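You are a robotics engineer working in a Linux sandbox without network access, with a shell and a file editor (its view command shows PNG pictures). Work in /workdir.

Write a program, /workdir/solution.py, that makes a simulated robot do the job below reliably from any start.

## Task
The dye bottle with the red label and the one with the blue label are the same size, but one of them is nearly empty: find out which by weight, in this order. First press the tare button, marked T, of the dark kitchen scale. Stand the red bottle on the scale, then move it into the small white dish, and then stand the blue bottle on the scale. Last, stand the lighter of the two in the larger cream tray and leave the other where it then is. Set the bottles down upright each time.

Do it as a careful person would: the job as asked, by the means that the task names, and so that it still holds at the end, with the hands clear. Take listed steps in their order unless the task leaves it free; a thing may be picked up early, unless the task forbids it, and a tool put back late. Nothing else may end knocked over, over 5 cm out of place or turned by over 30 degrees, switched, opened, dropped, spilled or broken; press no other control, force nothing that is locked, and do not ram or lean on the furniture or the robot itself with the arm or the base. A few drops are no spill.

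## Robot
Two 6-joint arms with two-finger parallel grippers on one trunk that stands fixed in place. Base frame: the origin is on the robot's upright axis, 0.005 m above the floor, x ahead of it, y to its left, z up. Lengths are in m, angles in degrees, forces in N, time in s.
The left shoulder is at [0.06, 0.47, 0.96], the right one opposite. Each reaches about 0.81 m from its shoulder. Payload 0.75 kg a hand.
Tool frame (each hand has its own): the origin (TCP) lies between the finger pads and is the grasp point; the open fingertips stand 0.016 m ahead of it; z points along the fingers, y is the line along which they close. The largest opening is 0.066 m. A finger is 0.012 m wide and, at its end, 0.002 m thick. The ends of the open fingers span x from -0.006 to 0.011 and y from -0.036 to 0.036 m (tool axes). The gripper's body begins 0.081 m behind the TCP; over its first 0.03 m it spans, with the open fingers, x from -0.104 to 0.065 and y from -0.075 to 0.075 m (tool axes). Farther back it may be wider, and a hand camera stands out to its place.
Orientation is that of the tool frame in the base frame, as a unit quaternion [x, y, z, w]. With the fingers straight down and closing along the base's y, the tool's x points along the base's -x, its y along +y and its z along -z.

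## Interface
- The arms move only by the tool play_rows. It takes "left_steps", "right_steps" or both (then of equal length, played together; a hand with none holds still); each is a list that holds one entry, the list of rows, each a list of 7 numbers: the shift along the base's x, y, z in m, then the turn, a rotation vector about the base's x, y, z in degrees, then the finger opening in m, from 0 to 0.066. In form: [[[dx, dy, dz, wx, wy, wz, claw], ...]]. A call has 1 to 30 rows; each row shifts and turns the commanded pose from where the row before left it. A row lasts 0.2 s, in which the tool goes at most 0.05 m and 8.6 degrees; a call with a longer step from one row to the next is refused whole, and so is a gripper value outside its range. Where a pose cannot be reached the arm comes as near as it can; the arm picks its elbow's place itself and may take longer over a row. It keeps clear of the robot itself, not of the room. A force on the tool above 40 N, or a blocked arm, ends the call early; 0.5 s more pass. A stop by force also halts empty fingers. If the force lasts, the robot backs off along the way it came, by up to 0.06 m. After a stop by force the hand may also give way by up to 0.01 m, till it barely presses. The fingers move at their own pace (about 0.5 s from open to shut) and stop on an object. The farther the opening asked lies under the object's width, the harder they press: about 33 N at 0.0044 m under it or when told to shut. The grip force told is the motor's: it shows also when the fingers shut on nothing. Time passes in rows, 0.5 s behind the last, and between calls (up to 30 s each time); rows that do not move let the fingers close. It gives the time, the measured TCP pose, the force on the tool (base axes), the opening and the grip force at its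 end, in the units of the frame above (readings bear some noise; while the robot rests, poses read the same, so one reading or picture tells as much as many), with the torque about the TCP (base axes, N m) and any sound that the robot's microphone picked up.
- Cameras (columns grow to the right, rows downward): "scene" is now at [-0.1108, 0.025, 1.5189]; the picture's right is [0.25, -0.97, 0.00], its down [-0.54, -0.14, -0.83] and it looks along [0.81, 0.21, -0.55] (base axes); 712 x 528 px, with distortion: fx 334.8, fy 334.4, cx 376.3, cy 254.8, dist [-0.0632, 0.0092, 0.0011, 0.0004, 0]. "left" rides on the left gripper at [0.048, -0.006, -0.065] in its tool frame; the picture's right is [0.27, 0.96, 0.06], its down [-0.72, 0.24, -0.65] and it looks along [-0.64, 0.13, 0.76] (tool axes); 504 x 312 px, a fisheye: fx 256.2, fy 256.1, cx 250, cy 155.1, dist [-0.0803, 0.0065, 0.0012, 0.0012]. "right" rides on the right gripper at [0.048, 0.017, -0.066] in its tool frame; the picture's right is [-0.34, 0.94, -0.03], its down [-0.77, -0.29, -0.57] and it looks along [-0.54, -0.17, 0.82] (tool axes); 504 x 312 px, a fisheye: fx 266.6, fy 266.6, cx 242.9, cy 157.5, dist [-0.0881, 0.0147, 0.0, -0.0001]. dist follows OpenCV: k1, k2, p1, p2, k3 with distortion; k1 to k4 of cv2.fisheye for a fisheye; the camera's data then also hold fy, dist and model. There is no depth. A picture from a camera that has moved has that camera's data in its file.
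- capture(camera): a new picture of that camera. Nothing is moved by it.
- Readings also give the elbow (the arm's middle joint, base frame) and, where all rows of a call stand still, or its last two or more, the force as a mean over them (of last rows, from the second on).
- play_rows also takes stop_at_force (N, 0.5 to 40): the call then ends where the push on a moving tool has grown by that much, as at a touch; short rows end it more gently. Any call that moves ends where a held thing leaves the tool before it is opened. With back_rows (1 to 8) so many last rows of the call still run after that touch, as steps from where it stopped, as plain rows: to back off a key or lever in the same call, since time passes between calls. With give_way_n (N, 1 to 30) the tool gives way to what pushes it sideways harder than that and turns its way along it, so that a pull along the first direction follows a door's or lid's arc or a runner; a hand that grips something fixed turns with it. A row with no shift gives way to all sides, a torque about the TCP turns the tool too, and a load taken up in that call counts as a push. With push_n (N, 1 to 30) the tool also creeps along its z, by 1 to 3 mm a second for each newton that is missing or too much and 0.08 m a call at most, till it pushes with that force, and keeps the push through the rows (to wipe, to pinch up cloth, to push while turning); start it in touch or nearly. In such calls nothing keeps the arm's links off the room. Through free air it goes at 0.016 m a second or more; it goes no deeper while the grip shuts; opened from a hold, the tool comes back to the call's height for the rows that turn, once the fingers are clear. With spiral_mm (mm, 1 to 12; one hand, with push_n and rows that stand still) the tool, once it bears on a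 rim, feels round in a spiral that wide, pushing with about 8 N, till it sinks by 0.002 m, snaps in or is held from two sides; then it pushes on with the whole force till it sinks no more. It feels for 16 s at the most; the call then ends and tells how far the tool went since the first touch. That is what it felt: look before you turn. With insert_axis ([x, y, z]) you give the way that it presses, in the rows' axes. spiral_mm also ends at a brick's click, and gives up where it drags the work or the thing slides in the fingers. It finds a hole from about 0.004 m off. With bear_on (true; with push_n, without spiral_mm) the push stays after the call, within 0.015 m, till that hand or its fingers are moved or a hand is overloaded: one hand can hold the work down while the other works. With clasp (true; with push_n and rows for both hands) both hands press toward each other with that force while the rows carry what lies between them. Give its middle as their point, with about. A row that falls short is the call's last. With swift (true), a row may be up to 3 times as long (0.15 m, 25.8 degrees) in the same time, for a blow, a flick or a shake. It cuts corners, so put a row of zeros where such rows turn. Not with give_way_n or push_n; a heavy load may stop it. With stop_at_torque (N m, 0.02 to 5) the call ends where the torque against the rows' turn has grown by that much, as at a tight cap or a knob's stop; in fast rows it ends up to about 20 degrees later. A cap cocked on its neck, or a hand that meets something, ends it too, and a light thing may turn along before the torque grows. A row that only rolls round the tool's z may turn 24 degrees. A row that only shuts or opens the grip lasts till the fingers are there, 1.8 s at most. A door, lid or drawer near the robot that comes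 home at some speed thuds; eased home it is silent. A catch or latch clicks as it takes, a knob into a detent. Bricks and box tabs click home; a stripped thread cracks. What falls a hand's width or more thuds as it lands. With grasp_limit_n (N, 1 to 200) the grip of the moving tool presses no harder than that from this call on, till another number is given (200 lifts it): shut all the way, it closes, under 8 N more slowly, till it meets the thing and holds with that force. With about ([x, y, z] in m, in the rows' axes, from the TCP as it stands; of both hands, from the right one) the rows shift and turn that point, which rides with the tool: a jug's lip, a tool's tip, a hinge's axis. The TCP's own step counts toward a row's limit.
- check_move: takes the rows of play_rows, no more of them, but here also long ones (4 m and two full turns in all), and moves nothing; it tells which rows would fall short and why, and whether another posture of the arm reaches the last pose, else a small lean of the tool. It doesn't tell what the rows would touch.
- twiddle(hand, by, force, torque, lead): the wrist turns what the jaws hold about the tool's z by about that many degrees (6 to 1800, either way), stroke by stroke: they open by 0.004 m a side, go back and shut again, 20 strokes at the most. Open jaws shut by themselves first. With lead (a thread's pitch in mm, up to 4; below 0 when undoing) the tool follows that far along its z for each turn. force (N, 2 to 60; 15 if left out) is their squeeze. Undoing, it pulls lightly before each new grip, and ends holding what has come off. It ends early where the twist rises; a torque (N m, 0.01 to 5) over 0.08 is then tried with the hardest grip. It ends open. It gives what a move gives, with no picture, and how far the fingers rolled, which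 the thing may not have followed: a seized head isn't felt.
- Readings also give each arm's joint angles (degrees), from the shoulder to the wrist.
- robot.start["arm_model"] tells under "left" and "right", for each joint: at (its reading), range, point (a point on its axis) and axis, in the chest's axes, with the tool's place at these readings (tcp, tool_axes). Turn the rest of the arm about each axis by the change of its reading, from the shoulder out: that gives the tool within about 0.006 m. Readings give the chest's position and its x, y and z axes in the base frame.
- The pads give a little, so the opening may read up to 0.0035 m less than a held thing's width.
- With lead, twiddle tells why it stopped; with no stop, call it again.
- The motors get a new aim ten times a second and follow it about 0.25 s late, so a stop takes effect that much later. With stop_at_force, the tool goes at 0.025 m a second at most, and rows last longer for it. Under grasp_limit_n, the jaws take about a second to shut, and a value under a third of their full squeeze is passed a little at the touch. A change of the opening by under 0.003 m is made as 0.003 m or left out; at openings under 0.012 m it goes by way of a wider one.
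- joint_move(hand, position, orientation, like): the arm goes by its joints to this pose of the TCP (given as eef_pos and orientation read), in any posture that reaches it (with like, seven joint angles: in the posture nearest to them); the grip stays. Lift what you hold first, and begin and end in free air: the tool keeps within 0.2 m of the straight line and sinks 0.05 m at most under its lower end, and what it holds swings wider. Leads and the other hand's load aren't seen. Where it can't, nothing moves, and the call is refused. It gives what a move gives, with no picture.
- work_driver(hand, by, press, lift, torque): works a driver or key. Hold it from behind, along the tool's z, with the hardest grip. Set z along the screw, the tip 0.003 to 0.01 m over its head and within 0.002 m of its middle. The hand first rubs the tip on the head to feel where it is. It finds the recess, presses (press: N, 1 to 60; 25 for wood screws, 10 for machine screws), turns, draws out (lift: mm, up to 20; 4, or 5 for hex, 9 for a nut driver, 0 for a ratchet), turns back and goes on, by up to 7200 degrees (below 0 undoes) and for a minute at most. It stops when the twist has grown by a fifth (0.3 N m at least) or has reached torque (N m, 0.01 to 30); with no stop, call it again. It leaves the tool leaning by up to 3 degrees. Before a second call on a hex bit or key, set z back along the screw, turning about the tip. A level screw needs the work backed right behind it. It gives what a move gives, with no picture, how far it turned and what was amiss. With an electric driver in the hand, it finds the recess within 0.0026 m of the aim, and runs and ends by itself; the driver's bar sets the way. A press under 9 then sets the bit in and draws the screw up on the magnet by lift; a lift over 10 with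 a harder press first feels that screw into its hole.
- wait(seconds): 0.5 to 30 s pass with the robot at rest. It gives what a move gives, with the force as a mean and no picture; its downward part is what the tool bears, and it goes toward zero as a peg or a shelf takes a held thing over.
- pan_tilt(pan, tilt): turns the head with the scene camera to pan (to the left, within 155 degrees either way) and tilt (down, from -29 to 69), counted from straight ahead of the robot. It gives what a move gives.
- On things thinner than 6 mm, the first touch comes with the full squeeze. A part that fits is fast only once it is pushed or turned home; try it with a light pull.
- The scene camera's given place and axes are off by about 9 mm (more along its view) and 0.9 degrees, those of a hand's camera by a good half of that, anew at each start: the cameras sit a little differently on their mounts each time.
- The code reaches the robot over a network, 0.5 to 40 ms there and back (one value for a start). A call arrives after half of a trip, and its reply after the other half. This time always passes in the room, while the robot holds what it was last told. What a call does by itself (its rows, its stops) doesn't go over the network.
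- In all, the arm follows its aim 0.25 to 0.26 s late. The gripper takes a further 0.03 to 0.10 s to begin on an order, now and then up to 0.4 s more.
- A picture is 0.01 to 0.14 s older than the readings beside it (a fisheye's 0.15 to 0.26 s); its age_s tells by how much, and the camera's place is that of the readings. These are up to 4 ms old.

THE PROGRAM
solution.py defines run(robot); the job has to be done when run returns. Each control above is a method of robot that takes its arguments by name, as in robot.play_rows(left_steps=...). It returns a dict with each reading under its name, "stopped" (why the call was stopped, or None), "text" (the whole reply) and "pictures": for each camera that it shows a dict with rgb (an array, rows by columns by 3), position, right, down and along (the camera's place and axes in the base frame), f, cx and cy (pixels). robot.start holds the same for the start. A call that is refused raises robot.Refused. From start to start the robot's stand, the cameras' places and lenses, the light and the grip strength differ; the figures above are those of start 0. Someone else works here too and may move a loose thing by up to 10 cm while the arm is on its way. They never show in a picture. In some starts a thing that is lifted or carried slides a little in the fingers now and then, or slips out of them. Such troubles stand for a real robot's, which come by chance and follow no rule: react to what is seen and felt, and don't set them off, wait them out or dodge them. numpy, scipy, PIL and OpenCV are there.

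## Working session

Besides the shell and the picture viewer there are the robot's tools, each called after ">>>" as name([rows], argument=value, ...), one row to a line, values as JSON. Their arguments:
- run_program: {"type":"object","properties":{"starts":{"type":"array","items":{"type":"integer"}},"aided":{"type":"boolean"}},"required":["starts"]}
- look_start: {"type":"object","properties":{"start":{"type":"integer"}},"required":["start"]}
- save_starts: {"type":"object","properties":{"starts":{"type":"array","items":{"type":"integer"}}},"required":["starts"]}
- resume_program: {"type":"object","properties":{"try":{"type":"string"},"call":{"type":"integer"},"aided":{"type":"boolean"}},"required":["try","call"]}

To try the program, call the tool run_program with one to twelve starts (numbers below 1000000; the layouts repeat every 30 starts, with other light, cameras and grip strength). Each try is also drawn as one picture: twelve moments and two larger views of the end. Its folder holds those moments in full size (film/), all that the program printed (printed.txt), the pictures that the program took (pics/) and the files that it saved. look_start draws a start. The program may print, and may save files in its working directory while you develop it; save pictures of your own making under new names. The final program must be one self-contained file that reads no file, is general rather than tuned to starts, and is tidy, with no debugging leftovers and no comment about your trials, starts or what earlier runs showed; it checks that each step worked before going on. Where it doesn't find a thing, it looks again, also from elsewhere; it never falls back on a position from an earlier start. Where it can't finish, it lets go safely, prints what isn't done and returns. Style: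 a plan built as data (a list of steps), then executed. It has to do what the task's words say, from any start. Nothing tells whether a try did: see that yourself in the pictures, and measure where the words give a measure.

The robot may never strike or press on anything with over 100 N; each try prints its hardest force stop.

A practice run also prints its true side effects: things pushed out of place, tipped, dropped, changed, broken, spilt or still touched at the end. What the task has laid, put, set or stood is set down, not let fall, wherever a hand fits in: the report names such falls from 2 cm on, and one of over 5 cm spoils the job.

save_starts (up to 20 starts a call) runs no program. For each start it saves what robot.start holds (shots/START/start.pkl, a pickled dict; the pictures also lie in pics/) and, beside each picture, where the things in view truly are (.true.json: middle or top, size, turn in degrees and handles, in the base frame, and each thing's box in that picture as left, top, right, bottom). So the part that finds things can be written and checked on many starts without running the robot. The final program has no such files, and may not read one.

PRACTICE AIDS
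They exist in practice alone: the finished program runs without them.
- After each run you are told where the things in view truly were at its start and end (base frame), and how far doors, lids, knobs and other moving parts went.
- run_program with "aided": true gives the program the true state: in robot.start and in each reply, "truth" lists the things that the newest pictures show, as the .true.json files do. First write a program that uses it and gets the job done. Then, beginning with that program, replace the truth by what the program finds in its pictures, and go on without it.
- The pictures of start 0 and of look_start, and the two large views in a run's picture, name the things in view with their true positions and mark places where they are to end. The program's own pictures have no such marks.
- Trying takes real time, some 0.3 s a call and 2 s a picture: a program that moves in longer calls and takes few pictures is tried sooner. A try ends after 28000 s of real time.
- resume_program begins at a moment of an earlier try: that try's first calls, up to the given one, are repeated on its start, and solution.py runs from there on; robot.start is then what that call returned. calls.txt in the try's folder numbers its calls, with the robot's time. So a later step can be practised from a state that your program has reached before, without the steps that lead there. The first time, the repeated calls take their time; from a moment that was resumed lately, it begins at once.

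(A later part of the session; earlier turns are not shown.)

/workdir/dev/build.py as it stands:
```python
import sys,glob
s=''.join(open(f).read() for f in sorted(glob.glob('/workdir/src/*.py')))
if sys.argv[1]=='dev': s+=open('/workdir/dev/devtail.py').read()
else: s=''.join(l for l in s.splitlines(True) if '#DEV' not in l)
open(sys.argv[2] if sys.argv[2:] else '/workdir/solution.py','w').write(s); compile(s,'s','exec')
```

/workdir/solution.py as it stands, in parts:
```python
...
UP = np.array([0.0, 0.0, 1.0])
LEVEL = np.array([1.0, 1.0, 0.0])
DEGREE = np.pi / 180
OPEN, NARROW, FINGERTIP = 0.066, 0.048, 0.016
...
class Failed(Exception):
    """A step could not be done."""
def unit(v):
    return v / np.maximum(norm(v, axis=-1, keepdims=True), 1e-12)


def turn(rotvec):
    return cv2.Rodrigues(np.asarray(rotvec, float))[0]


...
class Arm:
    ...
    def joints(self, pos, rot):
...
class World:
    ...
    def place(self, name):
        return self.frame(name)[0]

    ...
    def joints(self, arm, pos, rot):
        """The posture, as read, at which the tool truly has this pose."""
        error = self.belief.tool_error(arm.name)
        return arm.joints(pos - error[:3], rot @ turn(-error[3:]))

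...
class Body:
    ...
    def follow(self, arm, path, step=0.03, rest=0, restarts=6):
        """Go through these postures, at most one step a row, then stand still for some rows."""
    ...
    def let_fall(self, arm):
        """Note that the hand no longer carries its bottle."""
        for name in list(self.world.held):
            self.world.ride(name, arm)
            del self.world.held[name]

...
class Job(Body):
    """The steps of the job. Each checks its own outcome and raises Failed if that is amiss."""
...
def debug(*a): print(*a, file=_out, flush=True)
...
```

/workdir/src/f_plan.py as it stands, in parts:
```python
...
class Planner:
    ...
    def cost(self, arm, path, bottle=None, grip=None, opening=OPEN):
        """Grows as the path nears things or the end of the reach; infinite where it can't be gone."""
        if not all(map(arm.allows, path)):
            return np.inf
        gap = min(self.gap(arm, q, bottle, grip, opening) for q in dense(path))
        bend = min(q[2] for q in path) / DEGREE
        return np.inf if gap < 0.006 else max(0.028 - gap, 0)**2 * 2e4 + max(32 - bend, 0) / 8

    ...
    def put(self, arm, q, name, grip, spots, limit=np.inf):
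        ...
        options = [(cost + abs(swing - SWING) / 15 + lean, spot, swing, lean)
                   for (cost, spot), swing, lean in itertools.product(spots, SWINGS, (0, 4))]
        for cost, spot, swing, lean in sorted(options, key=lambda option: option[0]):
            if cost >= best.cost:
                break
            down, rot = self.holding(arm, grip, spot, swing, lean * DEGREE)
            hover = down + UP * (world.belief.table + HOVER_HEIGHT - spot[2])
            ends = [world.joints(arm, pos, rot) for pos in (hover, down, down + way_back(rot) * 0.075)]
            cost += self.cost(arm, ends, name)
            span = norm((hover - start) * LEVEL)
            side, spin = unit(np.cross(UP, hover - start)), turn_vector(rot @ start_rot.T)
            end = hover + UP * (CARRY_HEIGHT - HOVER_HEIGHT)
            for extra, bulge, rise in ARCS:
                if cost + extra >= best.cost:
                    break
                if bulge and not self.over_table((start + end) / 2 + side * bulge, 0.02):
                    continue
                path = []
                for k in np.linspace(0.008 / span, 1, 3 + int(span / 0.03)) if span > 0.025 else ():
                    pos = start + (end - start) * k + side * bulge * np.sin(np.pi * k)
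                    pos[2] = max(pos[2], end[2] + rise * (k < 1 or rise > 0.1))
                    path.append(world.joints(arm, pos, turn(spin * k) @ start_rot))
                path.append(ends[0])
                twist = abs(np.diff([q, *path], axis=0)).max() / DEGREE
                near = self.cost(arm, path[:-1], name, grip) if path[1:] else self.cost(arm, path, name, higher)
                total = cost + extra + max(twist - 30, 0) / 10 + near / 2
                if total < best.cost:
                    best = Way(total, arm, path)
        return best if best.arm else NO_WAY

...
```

```bash
cd /workdir; grep -a -B7 -A2 "slipped" runs/027_start67/out.txt | cut -c1-170; grep -a -A7 "422s shut" runs/027_start67/out.txt | cut -c1-150;  grep -a -m1 -B12 -A6 "TROUBLE the right arm" runs/027_start67/out.txt | cut -c1-150; grep -a -A2 "277s shut" runs/027_start67/out.txt | cut -c1-150;
```

```text
   go right 4 [-2.   0.  -1.9] [-2.9  0.   4.1] 0.066   
 look 235s right  D[1,2,2] R[1,1,2]t90/90 Y[2,1,2] [3, -1, -3, 1, -1, -5]
   go right 1  [-8.3 -3.5  2. ] 0.0479   
   go right 2 [ 0.5 -1.2  0.6] [1.8 2.9 5.2] 0.0479   
   go right 4  [-1.8  1.2  4.3] 0.0355   
 look 240s shut  R[0,3,2]t90/90 
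   go right 44 [   2.3    5.9 -126.3] [12.9  5.4  4.6] 0.0 stopped in row 6 (right hand): the held thing left the tool; the commanded pose is now the measured one  
TROUBLE the bottle slipped out of the fingers
   go right 3  [-6.3 -3.  -1.6] 0.066   
   go right 6 [0.2 0.9 5.8] [-23.4 -11.4 -10.3] 0.066   
 look 422s shut  B[-4,3,1]t0/1 
   go right 4 [-0.5  1.3 -2.6] [  1.4   2.3 -10.7] 0.0352   
 look 423s right  T[-2,4,1] B[-2,2,1]t0/1 [1, 4, 0, 1, 0, -5]
 look 423s scene  S[-2,2,1] T[-1,4,1] no-dish B[-2,2,2]t1/1 Y[-1,4,1] 
  put blue () seen 16.1 miss 221 [ 1.1  1.  -1.4] [ 46.8   0.7 -33.1]
   go right 10 [2.9 5.5 0. ] [-10.5  -2.2  -7.6] 0.0352   
   go right 6 [ 1.5 -1.7 -2.8] [-13.1  -1.4  -8.6] 0.0352   
   go right 5 [-1.4  1.  -1.1] [-15.   -1.3 -10. ] 0.0352   
   go right 3 [-0.5 -1.3  1.6] [ 0.4 -1.4  6.3] 0.066   
   go right 1 [ 0.2 -0.6 -0. ] [-0.8 -0.2  5.7] 0.066   
   go right 4  [ 3.6 -0.1  5.3] 0.0352   
 look 422s shut  B[-4,3,1]t0/1 
   go right 4 [-0.5  1.3 -2.6] [  1.4   2.3 -10.7] 0.0352   
 look 423s right  T[-2,4,1] B[-2,2,1]t0/1 [1, 4, 0, 1, 0, -5]
 look 423s scene  S[-2,2,1] T[-1,4,1] no-dish B[-2,2,2]t1/1 Y[-1,4,1] 
  put blue () seen 16.1 miss 221 [ 1.1  1.  -1.4] [ 46.8   0.7 -33.1]
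   go right 10 [2.9 5.5 0. ] [-10.5  -2.2  -7.6] 0.0352   
   go right 6 [ 1.5 -1.7 -2.8] [-13.1  -1.4  -8.6] 0.0352   
   go right 5 [-1.4  1.  -1.1] [-15.   -1.3 -10. ] 0.0352   
   go right 9 [-0.2  3.  90.4] [-13.7   0.1  -8.8] 0.0337 stopped in row 8 (right hand): the force on the tool passed its limit at 40 N (the readings 
TROUBLE the right arm was stopped: stopped in row 8 (right hand): the force on the tool passed its limit at 40 N (the readings are from after the stop
 look 435s right  B[-4,3,0]t8/4 [1, 3, -1, 1, 0, -5]
 look 435s scene  S[-2,3,1] T[-2,4,1] D[-2,3,1] R[-2,4,1] B[-3,3,2]t5/4 
  put blue () seen 9.2 miss 225 [ 6.7  0.8 -7.5] [ 48.1   0.1 -31.1]
   go right 6 [ 3.  -0.9 -3. ] [17.   2.3  3.2] 0.0337   
   go right 6 [-2.  -0.9  2.4] [15.3  2.6  3.1] 0.0337   
   go right 6 [-0.  -0.5 -0.3] [13.7  4.4  3.3] 0.0335   
 look 277s shut  R[-1,2,3]t90/90 
   go right 74 [ 35.9 -30.8 -58.3] [22.3  9.3  0.9] 0.0359   
   go right 74 [ 30.7 -18.7  -7.8] [21.2  8.8  0.3] 0.0359   
```

View /workdir/runs/027_start67/film.png

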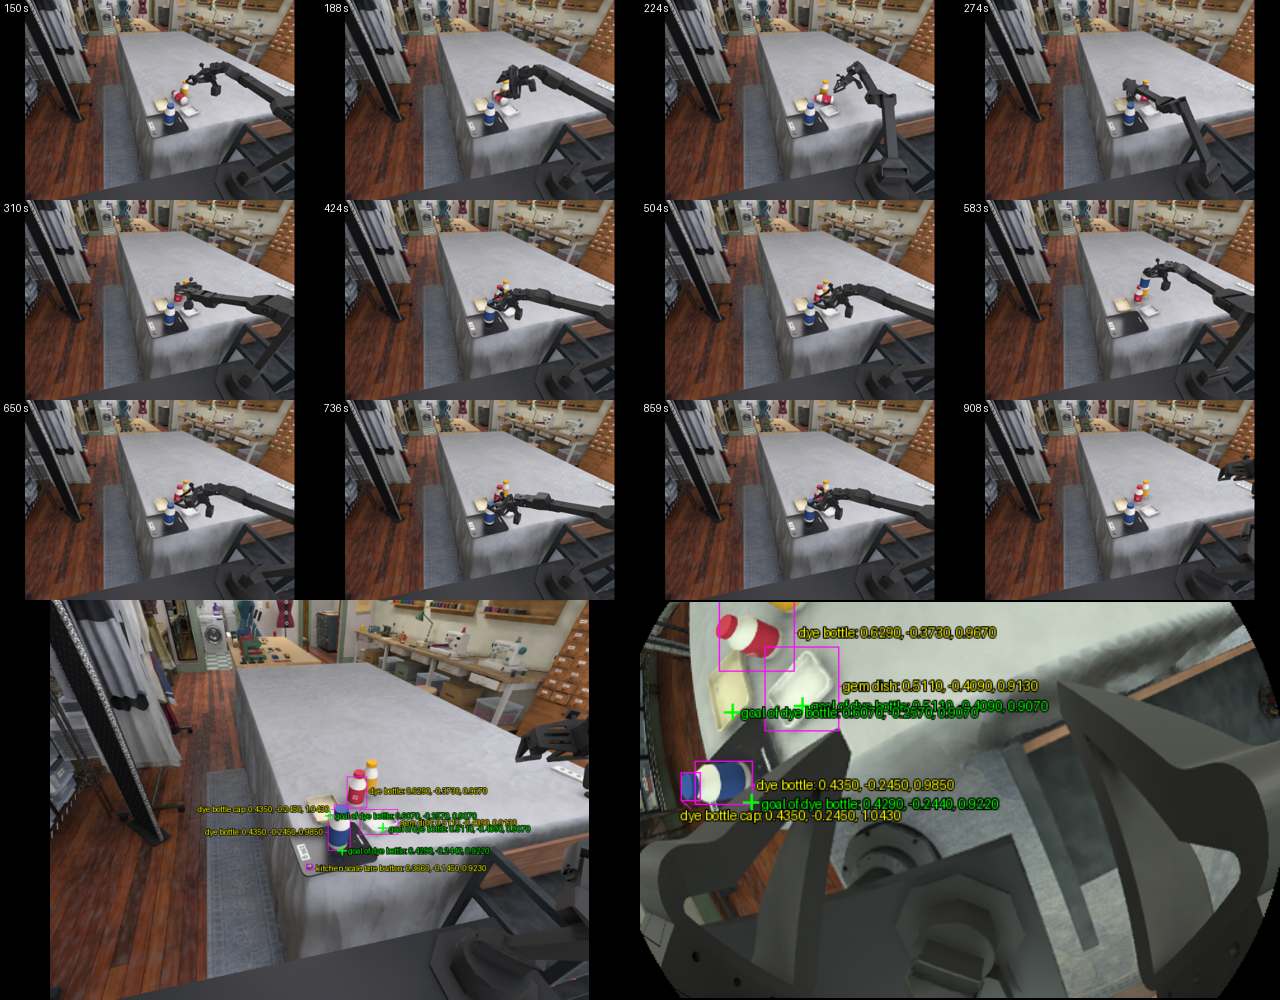

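```bash
cd /workdir; python3 - <<'E'
import sys; sys.path.insert(0,'dev'); from sub import sub
sub('f_plan.py','''            cost += self.cost(arm, ends, name)
''','''            cost += self.cost(arm, ends, name)
            landing = self.cost(arm, ends[:1], name, higher)
''')
sub('f_plan.py','if cost + extra >= best.cost:','if cost + extra + landing / 2 >= best.cost:')
sub('f_plan.py','''near = self.cost(arm, path[:-1], name, grip) if path[1:] else self.cost(arm, path, name, higher)''','''near = max(landing, self.cost(arm, path[:-1], name, grip) if path[1:] else 0)''')
E
cat > dev/tip.py <<'E'

_bring = Job.bring; _n = [0]
def _b(self, arm, path):
    rng = np.random.default_rng(int(abs(self.robot.start['left_eef_pos'][0] * 1e4 + self.robot.start['right_eef_pos'][2] * 1e7)))
    which, ang = rng.choice([1, 2, 4, 4]), rng.uniform(-70, 70)
    if len(path) > 6:
        _n[0] += 1
        if _n[0] == which:
            _bring(self, arm, path[:1 if which == 1 else len(path) // 2])
            d = turn(UP * ang * DEGREE) @ unit((arm.pos - arm.shoulder) * LEVEL + (self.world.place('dish') + self.world.place('tray') - 2 * self.world.place('scale')) * LEVEL)
            debug('TIP', which, ang)
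            self.follow(arm, [arm.joints(arm.pos + d * 0.03 - UP * 0.012, turn(np.cross(UP, d) * 24 * DEGREE) @ arm.rot)], 0.02, rest=1)
            arm.claw = OPEN; self.let_fall(arm); self.follow(arm, [], rest=5)
            raise Failed('tipped on purpose')
    _bring(self, arm, path)
Job.bring = _b
E
python3 dev/build.py dev; cat dev/tip.py >> solution.py
```

```text
(no output)
```

>>> run_program(starts=[211,213,215,217,220,222,234,235], aided=true)

```text
start 211: the program ran to its end; ended at 903 s after 416 calls; force stops 0; side effects: red dye tipped; red dye was dropped, not set down; picture: runs/028_start211/film.png
truly, at the start (base frame, m): kitchen scale tare button middle [0.315, -0.188, 0.933], slid to -0.0 (shut 0.0, open 0.002); dye bottle middle [0.328, -0.448, 0.977], turned 93.0 degrees; kitchen scale pan top [0.372, -0.291, 0.932], turned -179.0 degrees; gem dish top [0.417, -0.479, 0.917], turned 99.0 degrees; dye bottle middle [0.54, -0.226, 0.977], turned 89.0 degrees; finished work tray top [0.542, -0.348, 0.917], turned 96.0 degrees; dye bottle cap middle [0.328, -0.448, 1.035], turned 93.0 degrees; kitchen scale middle [0.371, -0.273, 0.923], turned -179.0 degrees; gem dish middle [0.417, -0.479, 0.923], turned 99.0 degrees; dye bottle cap middle [0.54, -0.226, 1.035], turned 89.0 degrees; finished work tray middle [0.542, -0.348, 0.923], turned 96.0 degrees; dye bottle cap middle [0.604, -0.527, 1.035], turned 83.0 degrees; dye bottle middle [0.604, -0.527, 0.977], turned 83.0 degrees
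truly, at the end (base frame, m): kitchen scale tare button middle [0.315, -0.188, 0.933], slid to -0.0 (shut 0.0, open 0.002); dye bottle middle [0.062, -0.431, 0.037], turned -52.0 degrees; kitchen scale pan top [0.372, -0.291, 0.932], turned -179.0 degrees; gem dish top [0.417, -0.48, 0.917], turned 100.0 degrees; dye bottle middle [0.54, -0.226, 0.977], turned 89.0 degrees; finished work tray top [0.542, -0.348, 0.917], turned 96.0 degrees; gem dish middle [0.417, -0.48, 0.923], turned 100.0 degrees; dye bottle cap middle [0.604, -0.527, 1.035], turned 83.0 degrees; dye bottle middle [0.604, -0.527, 0.977], turned 83.0 degrees
truly, parts that move: kitchen scale tare button slides from 0 (shut) to 2 (open) mm: -0 at the start, -0 to 2 on the way, -0 at the end
The red bottle weighs 71 g.
Trouble with 'move the red bottle into the dish': tipped on purpose.
Trouble with 'move the red bottle into the dish': can't find the red bottle.
Trouble with 'move the red bottle into the dish': can't find the red bottle.
Trouble with 'move the red bottle into the dish': can't find the red bottle.
Trouble with 'move the red bottle into the dish': can't find the red bottle.
Not done: move the red bottle into the dish; stand the blue bottle on the scale and read its weight; stand the lighter bottle in the tray; clear the hands and check the outcome.

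start 213: the program ran to its end; ended at 459 s after 183 calls; force stops 0; side effects: red dye tipped; red dye was dropped, not set down; picture: runs/028_start213/film.png
truly, at the start (base frame, m): kitchen scale tare button middle [0.302, -0.16, 0.92], slid to -0.0 (shut 0.0, open 0.002); dye bottle middle [0.299, -0.417, 0.964], turned 93.0 degrees; kitchen scale pan top [0.342, -0.271, 0.919], turned 172.0 degrees; gem dish top [0.395, -0.451, 0.904], turned 97.0 degrees; dye bottle middle [0.494, -0.2, 0.964], turned 94.0 degrees; finished work tray top [0.513, -0.315, 0.904], turned 74.0 degrees; dye bottle cap middle [0.299, -0.417, 1.022], turned 93.0 degrees; gem dish middle [0.395, -0.451, 0.91], turned 97.0 degrees; dye bottle cap middle [0.579, -0.494, 1.022], turned 87.0 degrees; dye bottle middle [0.579, -0.494, 0.964], turned 87.0 degrees; kitchen scale middle [0.345, -0.253, 0.91], turned 172.0 degrees; dye bottle cap middle [0.494, -0.2, 1.022], turned 94.0 degrees; finished work tray middle [0.513, -0.315, 0.91], turned 74.0 degrees
truly, at the end (base frame, m): kitchen scale tare button middle [0.302, -0.16, 0.92], slid to -0.0 (shut 0.0, open 0.002); dye bottle middle [0.423, -0.468, 0.944], turned 151.0 degrees; kitchen scale pan top [0.342, -0.271, 0.919], turned 172.0 degrees; gem dish top [0.394, -0.451, 0.904], turned 97.0 degrees; dye bottle middle [0.343, -0.27, 0.982], turned 97.0 degrees; finished work tray top [0.513, -0.315, 0.904], turned 74.0 degrees; dye bottle cap middle [0.368, -0.469, 0.925], turned 151.0 degrees; dye bottle cap middle [0.579, -0.494, 1.022], turned 87.0 degrees; gem dish middle [0.394, -0.451, 0.91], turned 97.0 degrees; dye bottle cap middle [0.343, -0.27, 1.04], turned 97.0 degrees; dye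 bottle middle [0.579, -0.494, 0.964], turned 87.0 degrees
truly, parts that move: kitchen scale tare button slides from 0 (shut) to 2 (open) mm: -0 at the start, -0 to 2 on the way, -0 at the end
The red bottle weighs 71 g.
The blue bottle weighs 196 g.
Trouble with 'stand the lighter bottle in the tray': tipped on purpose.
Trouble with 'stand the lighter bottle in the tray': there is no clear way to the red bottle.
Trouble with 'stand the lighter bottle in the tray': there is no clear way to the red bottle.
Trouble with 'stand the lighter bottle in the tray': there is no clear way to the red bottle.
Trouble with 'stand the lighter bottle in the tray': there is no clear way to the red bottle.
Not done: stand the lighter bottle in the tray; clear the hands and check the outcome.

start 215: the program ran to its end; ended at 344 s after 177 calls; force stops 0; side effects: red dye tipped; red dye was dropped, not set down; picture: runs/028_start215/film.png
truly, at the start (base frame, m): kitchen scale tare button middle [0.332, 0.128, 0.938], slid to -0.0 (shut 0.0, open 0.002); dye bottle middle [0.532, -0.047, 0.982], turned 152.0 degrees; kitchen scale pan top [0.444, 0.09, 0.937], turned -136.0 degrees; gem dish top [0.619, 0.042, 0.922], turned 141.0 degrees; dye bottle middle [0.496, 0.262, 0.982], turned 120.0 degrees; finished work tray top [0.592, 0.201, 0.922], turned 115.0 degrees; dye bottle cap middle [0.496, 0.262, 1.04], turned 120.0 degrees; dye bottle cap middle [0.532, -0.047, 1.04], turned 152.0 degrees; kitchen scale middle [0.431, 0.103, 0.928], turned -136.0 degrees; finished work tray middle [0.592, 0.201, 0.928], turned 115.0 degrees; gem dish middle [0.619, 0.042, 0.928], turned 141.0 degrees
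truly, at the end (base frame, m): kitchen scale tare button middle [0.332, 0.128, 0.938], slid to -0.0 (shut 0.0, open 0.002); dye bottle middle [0.696, 0.141, 0.953], turned 57.0 degrees; kitchen scale pan top [0.444, 0.09, 0.937], turned -136.0 degrees; gem dish top [0.619, 0.041, 0.922], turned 140.0 degrees; dye bottle middle [0.443, 0.089, 1.0], turned 100.0 degrees; finished work tray top [0.591, 0.202, 0.922], turned 115.0 degrees
truly, parts that move: kitchen scale tare button slides from 0 (shut) to 2 (open) mm: -0 at the start, -0 to 2 on the way, -0 at the end
The red bottle weighs 71 g.
The blue bottle weighs 196 g.
Trouble with 'stand the lighter bottle in the tray': tipped on purpose.
Trouble with 'stand the lighter bottle in the tray': there is no clear way to the red bottle.
Trouble with 'stand the lighter bottle in the tray': there is no clear way to the red bottle.
Trouble with 'stand the lighter bottle in the tray': there is no clear way to the red bottle.
Trouble with 'stand the lighter bottle in the tray': there is no clear way to the red bottle.
Not done: stand the lighter bottle in the tray; clear the hands and check the outcome.

start 217: the program ran to its end; ended at 956 s after 473 calls; force stops 0; side effects: finished tray was pushed out of place; picture: runs/028_start217/film.png
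truly, at the start (base frame, m): kitchen scale tare button middle [0.366, -0.145, 0.923], slid to -0.0 (shut 0.0, open 0.002); dye bottle middle [0.397, -0.394, 0.967], turned 111.0 degrees; kitchen scale pan top [0.429, -0.244, 0.922], turned -175.0 degrees; gem dish top [0.511, -0.409, 0.907], turned 105.0 degrees; dye bottle middle [0.575, -0.15, 0.967], turned 78.0 degrees; finished work tray top [0.607, -0.263, 0.907], turned 91.0 degrees; dye bottle cap middle [0.397, -0.394, 1.025], turned 111.0 degrees; gem dish middle [0.511, -0.409, 0.913], turned 105.0 degrees; kitchen scale middle [0.428, -0.226, 0.913], turned -175.0 degrees; dye bottle cap middle [0.686, -0.439, 1.025], turned 93.0 degrees; dye bottle cap middle [0.575, -0.15, 1.025], turned 78.0 degrees; finished work tray middle [0.607, -0.263, 0.913], turned 91.0 degrees; dye bottle middle [0.686, -0.439, 0.967], turned 93.0 degrees
truly, at the end (base frame, m): kitchen scale tare button middle [0.366, -0.145, 0.923], slid to -0.0 (shut 0.0, open 0.002); dye bottle middle [0.606, -0.203, 0.971], turned 151.0 degrees; kitchen scale pan top [0.429, -0.244, 0.922], turned -175.0 degrees; gem dish top [0.51, -0.412, 0.907], turned 105.0 degrees; dye bottle middle [0.424, -0.236, 0.985], turned 87.0 degrees; finished work tray top [0.606, -0.201, 0.907], turned 60.0 degrees; gem dish middle [0.51, -0.412, 0.913], turned 105.0 degrees; dye bottle cap middle [0.424, -0.236, 1.043], turned 87.0 degrees
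truly, parts that move: kitchen scale tare button slides from 0 (shut) to 2 (open) mm: -0 at the start, -0 to 2 on the way, -0 at the end
The red bottle weighs 71 g.
The blue bottle weighs 196 g.
Trouble with 'stand the lighter bottle in the tray': tipped on purpose.
Trouble with 'stand the lighter bottle in the tray': there is no clear way to set the red bottle down.
Trouble with 'stand the lighter bottle in the tray': can't find the tray.
Trouble with 'stand the lighter bottle in the tray': can't find the tray.
Done.

start 220: the program ran to its end; ended at 223 s after 181 calls; force stops 0; side effects: none; picture: runs/028_start220/film.png
truly, at the start (base frame, m): kitchen scale tare button middle [0.344, 0.178, 0.929], slid to -0.0 (shut 0.0, open 0.002); dye bottle middle [0.574, 0.031, 0.973], turned 126.0 degrees; kitchen scale pan top [0.46, 0.16, 0.928], turned -126.0 degrees; gem dish top [0.648, 0.112, 0.913], turned 143.0 degrees; dye bottle middle [0.488, 0.326, 0.973], turned 161.0 degrees; finished work tray top [0.607, 0.272, 0.913], turned 144.0 degrees; dye bottle cap middle [0.488, 0.326, 1.031], turned 161.0 degrees; kitchen scale middle [0.446, 0.171, 0.919], turned -126.0 degrees; finished work tray middle [0.607, 0.272, 0.919], turned 144.0 degrees; dye bottle cap middle [0.574, 0.031, 1.031], turned 126.0 degrees; gem dish middle [0.648, 0.112, 0.919], turned 143.0 degrees
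truly, at the end (base frame, m): kitchen scale tare button middle [0.344, 0.178, 0.929], slid to -0.0 (shut 0.0, open 0.002); dye bottle middle [0.602, 0.27, 0.977], turned 145.0 degrees; kitchen scale pan top [0.46, 0.16, 0.928], turned -126.0 degrees; gem dish top [0.648, 0.112, 0.913], turned 143.0 degrees; dye bottle middle [0.459, 0.161, 0.991], turned 142.0 degrees; finished work tray top [0.607, 0.272, 0.913], turned 144.0 degrees
truly, parts that move: kitchen scale tare button slides from 0 (shut) to 2 (open) mm: -0 at the start, -0 to 2 on the way, -0 at the end
Trouble with 'stand the red bottle on the scale and read its weight': tipped on purpose.
The red bottle weighs 71 g.
The blue bottle weighs 196 g.
Done.

start 222: the program ran to its end; ended at 957 s after 399 calls; force stops 0; side effects: red dye tipped; red dye was dropped, not set down; picture: runs/028_start222/film.png
truly, at the start (base frame, m): kitchen scale tare button middle [0.339, -0.314, 0.932], slid to -0.0 (shut 0.0, open 0.002); dye bottle middle [0.349, -0.574, 0.975], turned 103.0 degrees; kitchen scale pan top [0.384, -0.423, 0.931], turned 175.0 degrees; gem dish top [0.431, -0.603, 0.916], turned 73.0 degrees; dye bottle middle [0.527, -0.347, 0.975], turned 84.0 degrees; finished work tray top [0.563, -0.457, 0.916], turned 106.0 degrees; dye bottle cap middle [0.349, -0.574, 1.033], turned 103.0 degrees; dye bottle cap middle [0.527, -0.347, 1.033], turned 84.0 degrees; kitchen scale middle [0.386, -0.405, 0.922], turned 175.0 degrees; gem dish middle [0.431, -0.603, 0.922], turned 73.0 degrees; finished work tray middle [0.563, -0.457, 0.922], turned 106.0 degrees
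truly, at the end (base frame, m): kitchen scale tare button middle [0.339, -0.314, 0.932], slid to -0.0 (shut 0.0, open 0.002); dye bottle middle [0.169, -0.65, 0.036], turned -140.0 degrees; kitchen scale pan top [0.384, -0.423, 0.931], turned 175.0 degrees; gem dish top [0.431, -0.603, 0.916], turned 73.0 degrees; dye bottle middle [0.527, -0.347, 0.975], turned 84.0 degrees; finished work tray top [0.563, -0.457, 0.916], turned 106.0 degrees; gem dish middle [0.431, -0.603, 0.922], turned 73.0 degrees; kitchen scale middle [0.386, -0.405, 0.922], turned 175.0 degrees; dye bottle cap middle [0.632, -0.639, 1.033], turned 89.0 degrees; dye bottle cap middle [0.527, -0.347, 1.033], turned 84.0 degrees; dye bottle middle [0.632, -0.639, 0.975], turned 89.0 degrees; finished work tray middle [0.563, -0.457, 0.922], turned 106.0 degrees
truly, parts that move: kitchen scale tare button slides from 0 (shut) to 2 (open) mm: -0 at the start, -0 to 2 on the way, -0 at the end
Trouble with 'stand the red bottle on the scale and read its weight': tipped on purpose.
Trouble with 'stand the red bottle on the scale and read its weight': can't find the red bottle.
Trouble with 'stand the red bottle on the scale and read its weight': can't find the red bottle.
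Trouble with 'stand the red bottle on the scale and read its weight': can't find the red bottle.
Trouble with 'stand the red bottle on the scale and read its weight': can't find the red bottle.
Not done: stand the red bottle on the scale and read its weight; move the red bottle into the dish; stand the blue bottle on the scale and read its weight; stand the lighter bottle in the tray; clear the hands and check the outcome.

start 234: the program ran to its end; ended at 273 s after 181 calls; force stops 0; side effects: none; picture: runs/028_start234/film.png
truly, at the start (base frame, m): kitchen scale tare button middle [0.322, 0.15, 0.938], slid to -0.0 (shut 0.0, open 0.002); dye bottle middle [0.517, -0.022, 0.981], turned 128.0 degrees; kitchen scale pan top [0.432, 0.108, 0.937], turned -139.0 degrees; gem dish top [0.613, 0.056, 0.922], turned 147.0 degrees; dye bottle middle [0.487, 0.28, 0.981], turned 153.0 degrees; finished work tray top [0.568, 0.205, 0.922], turned 132.0 degrees; dye bottle cap middle [0.487, 0.28, 1.039], turned 153.0 degrees; kitchen scale middle [0.42, 0.122, 0.928], turned -139.0 degrees; finished work tray middle [0.568, 0.205, 0.928], turned 132.0 degrees; dye bottle cap middle [0.517, -0.022, 1.039], turned 128.0 degrees; gem dish middle [0.613, 0.056, 0.928], turned 147.0 degrees
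truly, at the end (base frame, m): kitchen scale tare button middle [0.322, 0.15, 0.938], slid to -0.0 (shut 0.0, open 0.002); dye bottle middle [0.568, 0.206, 0.985], turned -124.0 degrees; kitchen scale pan top [0.432, 0.108, 0.937], turned -139.0 degrees; gem dish top [0.613, 0.056, 0.922], turned 147.0 degrees; dye bottle middle [0.431, 0.107, 0.999], turned 133.0 degrees; finished work tray top [0.568, 0.205, 0.922], turned 132.0 degrees
truly, parts that move: kitchen scale tare button slides from 0 (shut) to 2 (open) mm: -0 at the start, -0 to 2 on the way, -0 at the end
Trouble with 'stand the red bottle on the scale and read its weight': tipped on purpose.
The red bottle weighs 71 g.
The blue bottle weighs 196 g.
Done.

start 235: the program ran to its end; ended at 287 s after 172 calls; force stops 0; side effects: red dye tipped; red dye was dropped, not set down; picture: runs/028_start235/film.png
truly, at the start (base frame, m): kitchen scale tare button middle [0.343, 0.144, 0.93], slid to -0.0 (shut 0.0, open 0.002); dye bottle middle [0.549, -0.039, 0.974], turned 123.0 degrees; kitchen scale pan top [0.453, 0.102, 0.929], turned -138.0 degrees; gem dish top [0.634, 0.015, 0.914], turned 128.0 degrees; dye bottle middle [0.512, 0.265, 0.974], turned 142.0 degrees; finished work tray top [0.592, 0.198, 0.914], turned 133.0 degrees; dye bottle cap middle [0.512, 0.265, 1.032], turned 142.0 degrees; kitchen scale middle [0.441, 0.116, 0.92], turned -138.0 degrees; finished work tray middle [0.592, 0.198, 0.92], turned 133.0 degrees; dye bottle cap middle [0.549, -0.039, 1.032], turned 123.0 degrees
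truly, at the end (base frame, m): kitchen scale tare button middle [0.343, 0.144, 0.93], slid to -0.0 (shut 0.0, open 0.002); dye bottle middle [0.683, 0.081, 0.939], turned 60.0 degrees; kitchen scale pan top [0.453, 0.102, 0.929], turned -138.0 degrees; gem dish top [0.634, 0.015, 0.914], turned 128.0 degrees; dye bottle middle [0.453, 0.102, 0.992], turned 124.0 degrees; finished work tray top [0.592, 0.198, 0.914], turned 133.0 degrees
truly, parts that move: kitchen scale tare button slides from 0 (shut) to 2 (open) mm: -0 at the start, -0 to 2 on the way, -0 at the end
The red bottle weighs 71 g.
The blue bottle weighs 196 g.
Trouble with 'stand the lighter bottle in the tray': tipped on purpose.
Trouble with 'stand the lighter bottle in the tray': there is no clear way to the red bottle.
Trouble with 'stand the lighter bottle in the tray': there is no clear way to the red bottle.
Trouble with 'stand the lighter bottle in the tray': there is no clear way to the red bottle.
Trouble with 'stand the lighter bottle in the tray': there is no clear way to the red bottle.
Not done: stand the lighter bottle in the tray; clear the hands and check the outcome.
```

```bash
cd /workdir; sed -n '/TIP/,$p' runs/028_start217/out.txt | grep -av "^   go\|new place" | cut -c1-135 | head -90
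```

```text
TIP 4 -54.109239934395674
TROUBLE tipped on purpose
 look 185s scene  S T[-11,32,7] no-dish R[-7,29,7]t104/105 B[-11,26,7] Y 
 look 192s right  S[-6,5,2] T[-6,8,2] no-dish B[-5,5,2] [-2, 6, 0, 1, 0, -5]
 look 196s scene  S T[-5,8,2] no-dish R[-5,7,4]t104/105 B[-5,5,2] Y 
 look 200s right  S[-6,5,2] T[-6,7,2] no-dish R[-5,6,2]t105/105 B[-6,4,2] Y[-4,8,2] [-1, 5, 0, 1, 0, -5]
  way red right 9.2 [ 21.2  46.   57.3 -24.3  95.3 134. ] pitch 59.0
 look 207s right  no-red [-1, 3, 0, 1, 0, -4]
 look 207s scene  S[-6,5,2] T[-6,7,2] no-dish R B[-6,4,2] 
  way red right 2.3 [-15.8  21.8  84.2  20.9  75.3 -90.7] pitch 69.0
 look 222s right  T[-5,5,3] R[-4,3,3]t105/105 B[-5,3,2] [-1, 5, -1, 0, -1, -5]
  way red right 9.0 [ 20.4  46.4  56.1 -23.1  96.3 134. ] pitch 60.0
 look 236s right  R[-3,4,4]t105/105 [-3, 2, -2, 1, 1, -5]
  way red right 7.8 [ 21.1  47.6  54.2 -24.4  97.5 134.6] pitch 59.0
 look 239s right  R[-3,4,4]t105/105 [-3, 2, -2, 0, 1, -5]
 look 246s shut  R[-2,6,4]t105/105 
 look 256s right  no-tray R[-7,3,1]t1/2 Y[-4,5,3] [-1, 4, 0, 1, 1, -6]
 look 256s scene  S[-6,3,2] T[-6,5,2] D[-4,3,2] R[-6,3,3]t2/2 B[-6,3,2] Y[-5,5,2] 
  put red ('tray',) seen 52.8 miss 179 [ 3.3  0.6 -1.2] [ 55.2  -0.8 -15.3]
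 look 281s right  no-tray R[-7,8,4]t1/1 Y[-4,7,2] [-1, 1, 1, -1, 0, -5]
 look 281s scene  S[-6,4,2] no-tray no-dish B Y[-4,7,2] 
  put red ('tray',) UNSEEN 15.7 miss 21 [ 3.1  0.5 -1.5] [ 55.2  -0.9 -15.4]
 look 301s right  no-tray [-1, 3, 0, 0, 0, -5]
 look 301s scene  S[-6,4,2] T[-7,6,2] D[-4,5,2] R[-7,5,3]t31/32 B[-6,4,2] 
TROUBLE there is no clear way to set the red bottle down
 look 301s right  R[-7,3,-1]t31/32 [-1, 4, 1, 0, 0, -5]
 look 301s scene  S[-6,4,1] T[-8,6,1] D[-4,5,1] R[-6,4,1]t31/32 B[-6,3,1] 
 look 301s right  R[-6,4,0]t31/31 [0, 5, 2, 0, 0, -5]
 look 301s scene  S[-6,4,1] T[-8,6,1] D[-4,5,1] R[-6,4,1]t31/31 B[-6,3,1] 
 look 301s right  R[-6,4,0]t31/31 [0, 5, 2, 0, 0, -5]
 look 301s scene  S[-6,3,1] T[-8,6,1] D[-4,5,1] R[-6,4,1]t31/31 B[-6,3,1] 
   lower 52.5 6.9 [0,0]
   lower 48.1 -1.9 [-1,-1]
   lower 44.6 0.9 [0,0]
   lower 41.7 1.0 [0,0]
   lower 37.2 -0.6 [0,-1]
   lower 32.9 0.1 [0,0]
   lower 28.1 -0.9 [0,-1]
   lower 25.0 0.4 [0,1]
   lower 21.1 0.5 [0,0]
   lower 17.2 0.1 [0,0]
   lower 14.1 0.9 [-1,0]
   lower 12.9 2.8 [0,0]
   lower 11.9 3.6 [1,1]
   lower 11.6 3.9 [0,1]
   lower 11.7 3.8 [0,1]
 look 325s scene  S no-tray D[-7,30,7] R B[-12,27,7] Y 
 look 325s scene  S no-tray D[-6,30,8] R B[-11,27,8] Y 
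 look 325s scene  S no-tray D[-5,29,9] R B[-11,27,8] Y 
 look 333s scene  S no-tray D[-4,28,6] R B[-9,26,6] Y 
 look 338s right  S[-5,4,2] no-tray no-dish R[-5,6,1]t105/104 B[-5,4,1] Y[-3,8,1] [-2, 6, 0, 1, 1, -5]
 look 342s right  S[-6,3,1] no-tray D[-4,4,1] R[-6,4,0]t105/104 B[-6,3,0] Y[-3,6,0] [0, 6, 1, 1, 0, -5]
 look 358s right  S[-5,3,2] no-tray no-dish R[-5,4,2]t105/104 B[-5,3,2] Y[-3,6,1] [-2, 4, -2, 0, 0, -5]
 look 370s right  S[-5,3,2] no-tray no-dish R[-5,3,2]t105/104 B[-5,2,2] [-2, 4, 0, 1, 0, -5]
 look 374s right  S[-5,2,2] no-tray no-dish R[-5,3,1]t105/104 B[-5,2,1] [0, 6, 1, 1, 1, -5]
 look 385s right  S[-5,2,2] no-tray no-dish R[-5,3,2]t105/104 B[-5,2,2] Y[-3,5,2] [-1, 3, -2, 0, 0, -5]
 look 397s right  S[-5,2,2] no-tray D[-4,3,2] R[-5,3,2]t105/104 Y[-3,5,2] [-1, 4, 0, 1, 1, -5]
 look 400s right  S[-5,2,2] no-tray D[-4,3,2] R[-5,3,2]t105/104 B[-5,2,2] Y[-3,4,2] [1, 5, 1, 1, 1, -5]
 look 411s right  S[-5,2,2] no-tray D[-4,3,2] R[-5,3,2]t105/104 B[-5,2,2] Y[-3,5,2] [-1, 2, -2, 0, 0, -5]
 look 425s scene  S no-tray D[-3,3,2] R B[-4,2,2] Y 
 look 428s scene  S no-tray no-dish B[-4,2,2] 
 look 430s scene  S no-tray D[-2,2,2] R B[-3,2,2] Y 
 look 433s scene  S no-tray D[-2,3,2] R B[-3,2,2] Y 
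 look 433s scene  S no-tray D[-2,3,2] R B[-3,2,2] Y 
 look 433s scene  S no-tray D[-2,2,2] R B[-3,2,1] Y 
 look 438s scene  S no-tray D[-2,3,2] R B[-3,2,1] Y 
 look 442s right  S[-3,2,2] no-tray D[-2,3,2] R[-2,2,1]t105/104 B[-3,2,2] Y[-2,4,1] [0, 4, 0, 0, 0, -5]
 look 446s right  S[-3,2,2] no-tray D[-2,2,2] R[-3,2,1]t105/104 B[-3,2,1] Y[-2,3,1] [2, 5, 2, 0, 1, -5]
 look 462s right  S[-3,2,2] no-tray no-dish R[-3,2,2]t105/104 B[-3,2,1] [0, 2, -2, 0, 0, -4]
 look 474s right  S[-3,2,2] no-tray no-dish R[-3,2,2]t105/104 B[-3,2,2] [-1, 4, -1, 1, 0, -5]
 look 478s right  S[-3,2,2] no-tray no-dish R[-3,2,2]t105/104 B[-3,2,1] Y[-2,3,1] [1, 5, 2, 0, 1, -5]
 look 489s right  S[-3,2,2] no-tray no-dish R[-3,2,2]t105/104 B[-3,2,2] Y[-2,3,1] [1, 2, -3, 0, 0, -5]
 look 501s right  S[-3,2,2] no-tray D[-2,2,2] R[-3,2,2]t105/104 Y[-2,3,1] [1, 4, 0, 1, 1, -5]
 look 504s right  S[-3,2,2] no-tray D[-2,2,2] R B[-3,2,1] Y[-2,3,1] [2, 4, 1, 1, 1, -5]
 look 514s right  S[-3,2,2] no-tray D[-2,2,2] R[-3,2,2]t105/104 B[-3,2,1] Y[-2,3,1] [0, 2, -1, 0, 0, -5]
 look 527s scene  S no-tray D[-2,2,2] R B[-3,2,1] Y 
 look 530s scene  S no-tray no-dish B[-3,2,1] 
 look 533s scene  S no-tray D[-2,2,2] R B[-3,2,1] Y 
 look 535s scene  S no-tray D[-2,2,2] R B[-3,2,1] Y 
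TROUBLE can't find the tray
 look 535s scene  S no-tray D[-10,24,8] R B[-15,21,8] Y 
 look 535s scene  S no-tray D[-8,24,9] R B[-14,21,9] Y 
 look 535s scene  S no-tray D[-8,24,9] R B[-14,21,9] Y 
 look 545s scene  S no-tray D[-1,22,5] R B[-6,20,5] Y 
 look 550s right  S[-5,4,2] no-tray no-dish R[-5,6,1]t105/104 B[-5,4,1] Y[-3,8,1] [-2, 5, 0, 1, 0, -5]
 look 554s right  S[-6,3,1] no-tray D[-4,4,1] R[-6,4,0]t105/104 B[-6,3,0] Y[-4,6,0] [0, 6, 1, 1, 1, -5]
 look 569s right  S[-5,3,2] no-tray no-dish R[-5,4,2]t105/104 B[-5,3,2] Y[-3,6,2] [-2, 3, -2, 1, 0, -5]
 look 581s right  S[-5,3,2] no-tray no-dish R[-5,3,2]t105/104 B[-5,2,2] [-2, 4, 0, 1, 0, -5]
 look 585s right  S[-5,2,2] no-tray no-dish R[-5,3,2]t105/104 B[-5,2,1] [-1, 6, 1, 1, 1, -5]
 look 596s right  S[-5,2,2] no-tray no-dish R[-5,3,2]t105/104 B[-5,2,2] Y[-3,5,2] [-1, 2, -1, 0, 0, -5]
```

View /workdir/runs/028_start217/film.png

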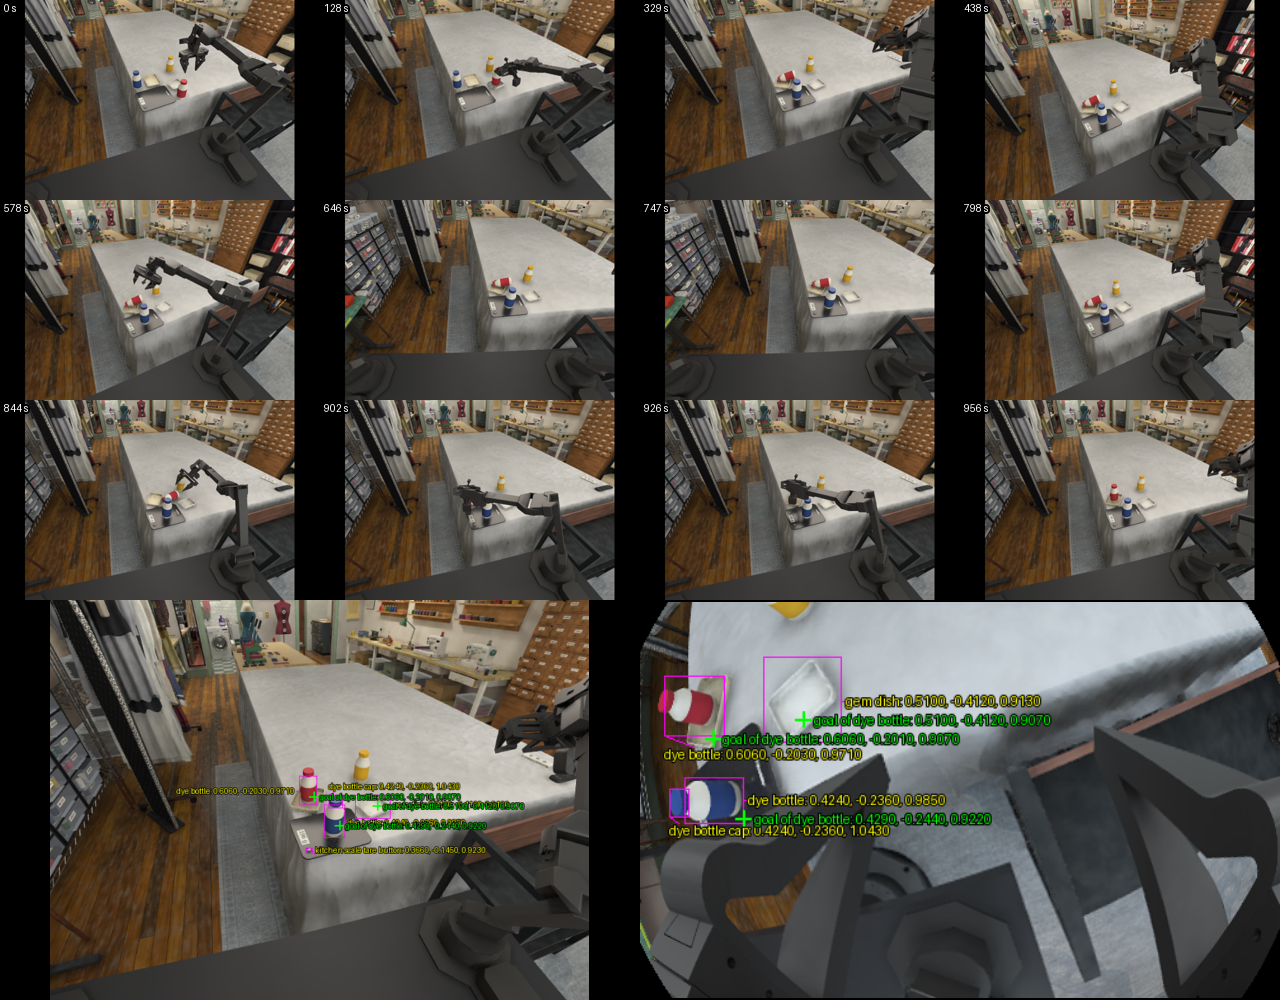

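```bash
cd /workdir && python3 dev/build.py final && wc -l solution.py src/*.py && awk 'length>120' solution.py | head; grep -n "DEV\|tip.py" solution.py | head; ls runs | tail -12; grep -n "" runs/028_start217/out.txt | cut -c1-200 | sed -n 1,5p
```

```text
  1795 solution.py
    74 src/a_head.py
   141 src/b_arm.py
   428 src/c_vision.py
   301 src/d_world.py
    56 src/e_display.py
   336 src/f_plan.py
   475 src/g_job.py
  3606 total
024_start207
025_start67
026_start67
027_start67
028_start211
028_start213
028_start215
028_start217
028_start220
028_start222
028_start234
028_start235
1:STEP find the things
2:   go left 25 [-2.3 -1.4  2. ] [ 7.1  5.  11.8] 0.0661   
3:   go right 44 [ 43.6  53.6 -35.6] [ 9.2 -2.7  9.2] 0.0661   
4:   go right 44 [-2.7  1.5  2. ] [ 6.7 -4.7 11. ] 0.0661   
5:    new place scene ('scale', 76, 80, 5, None)
```

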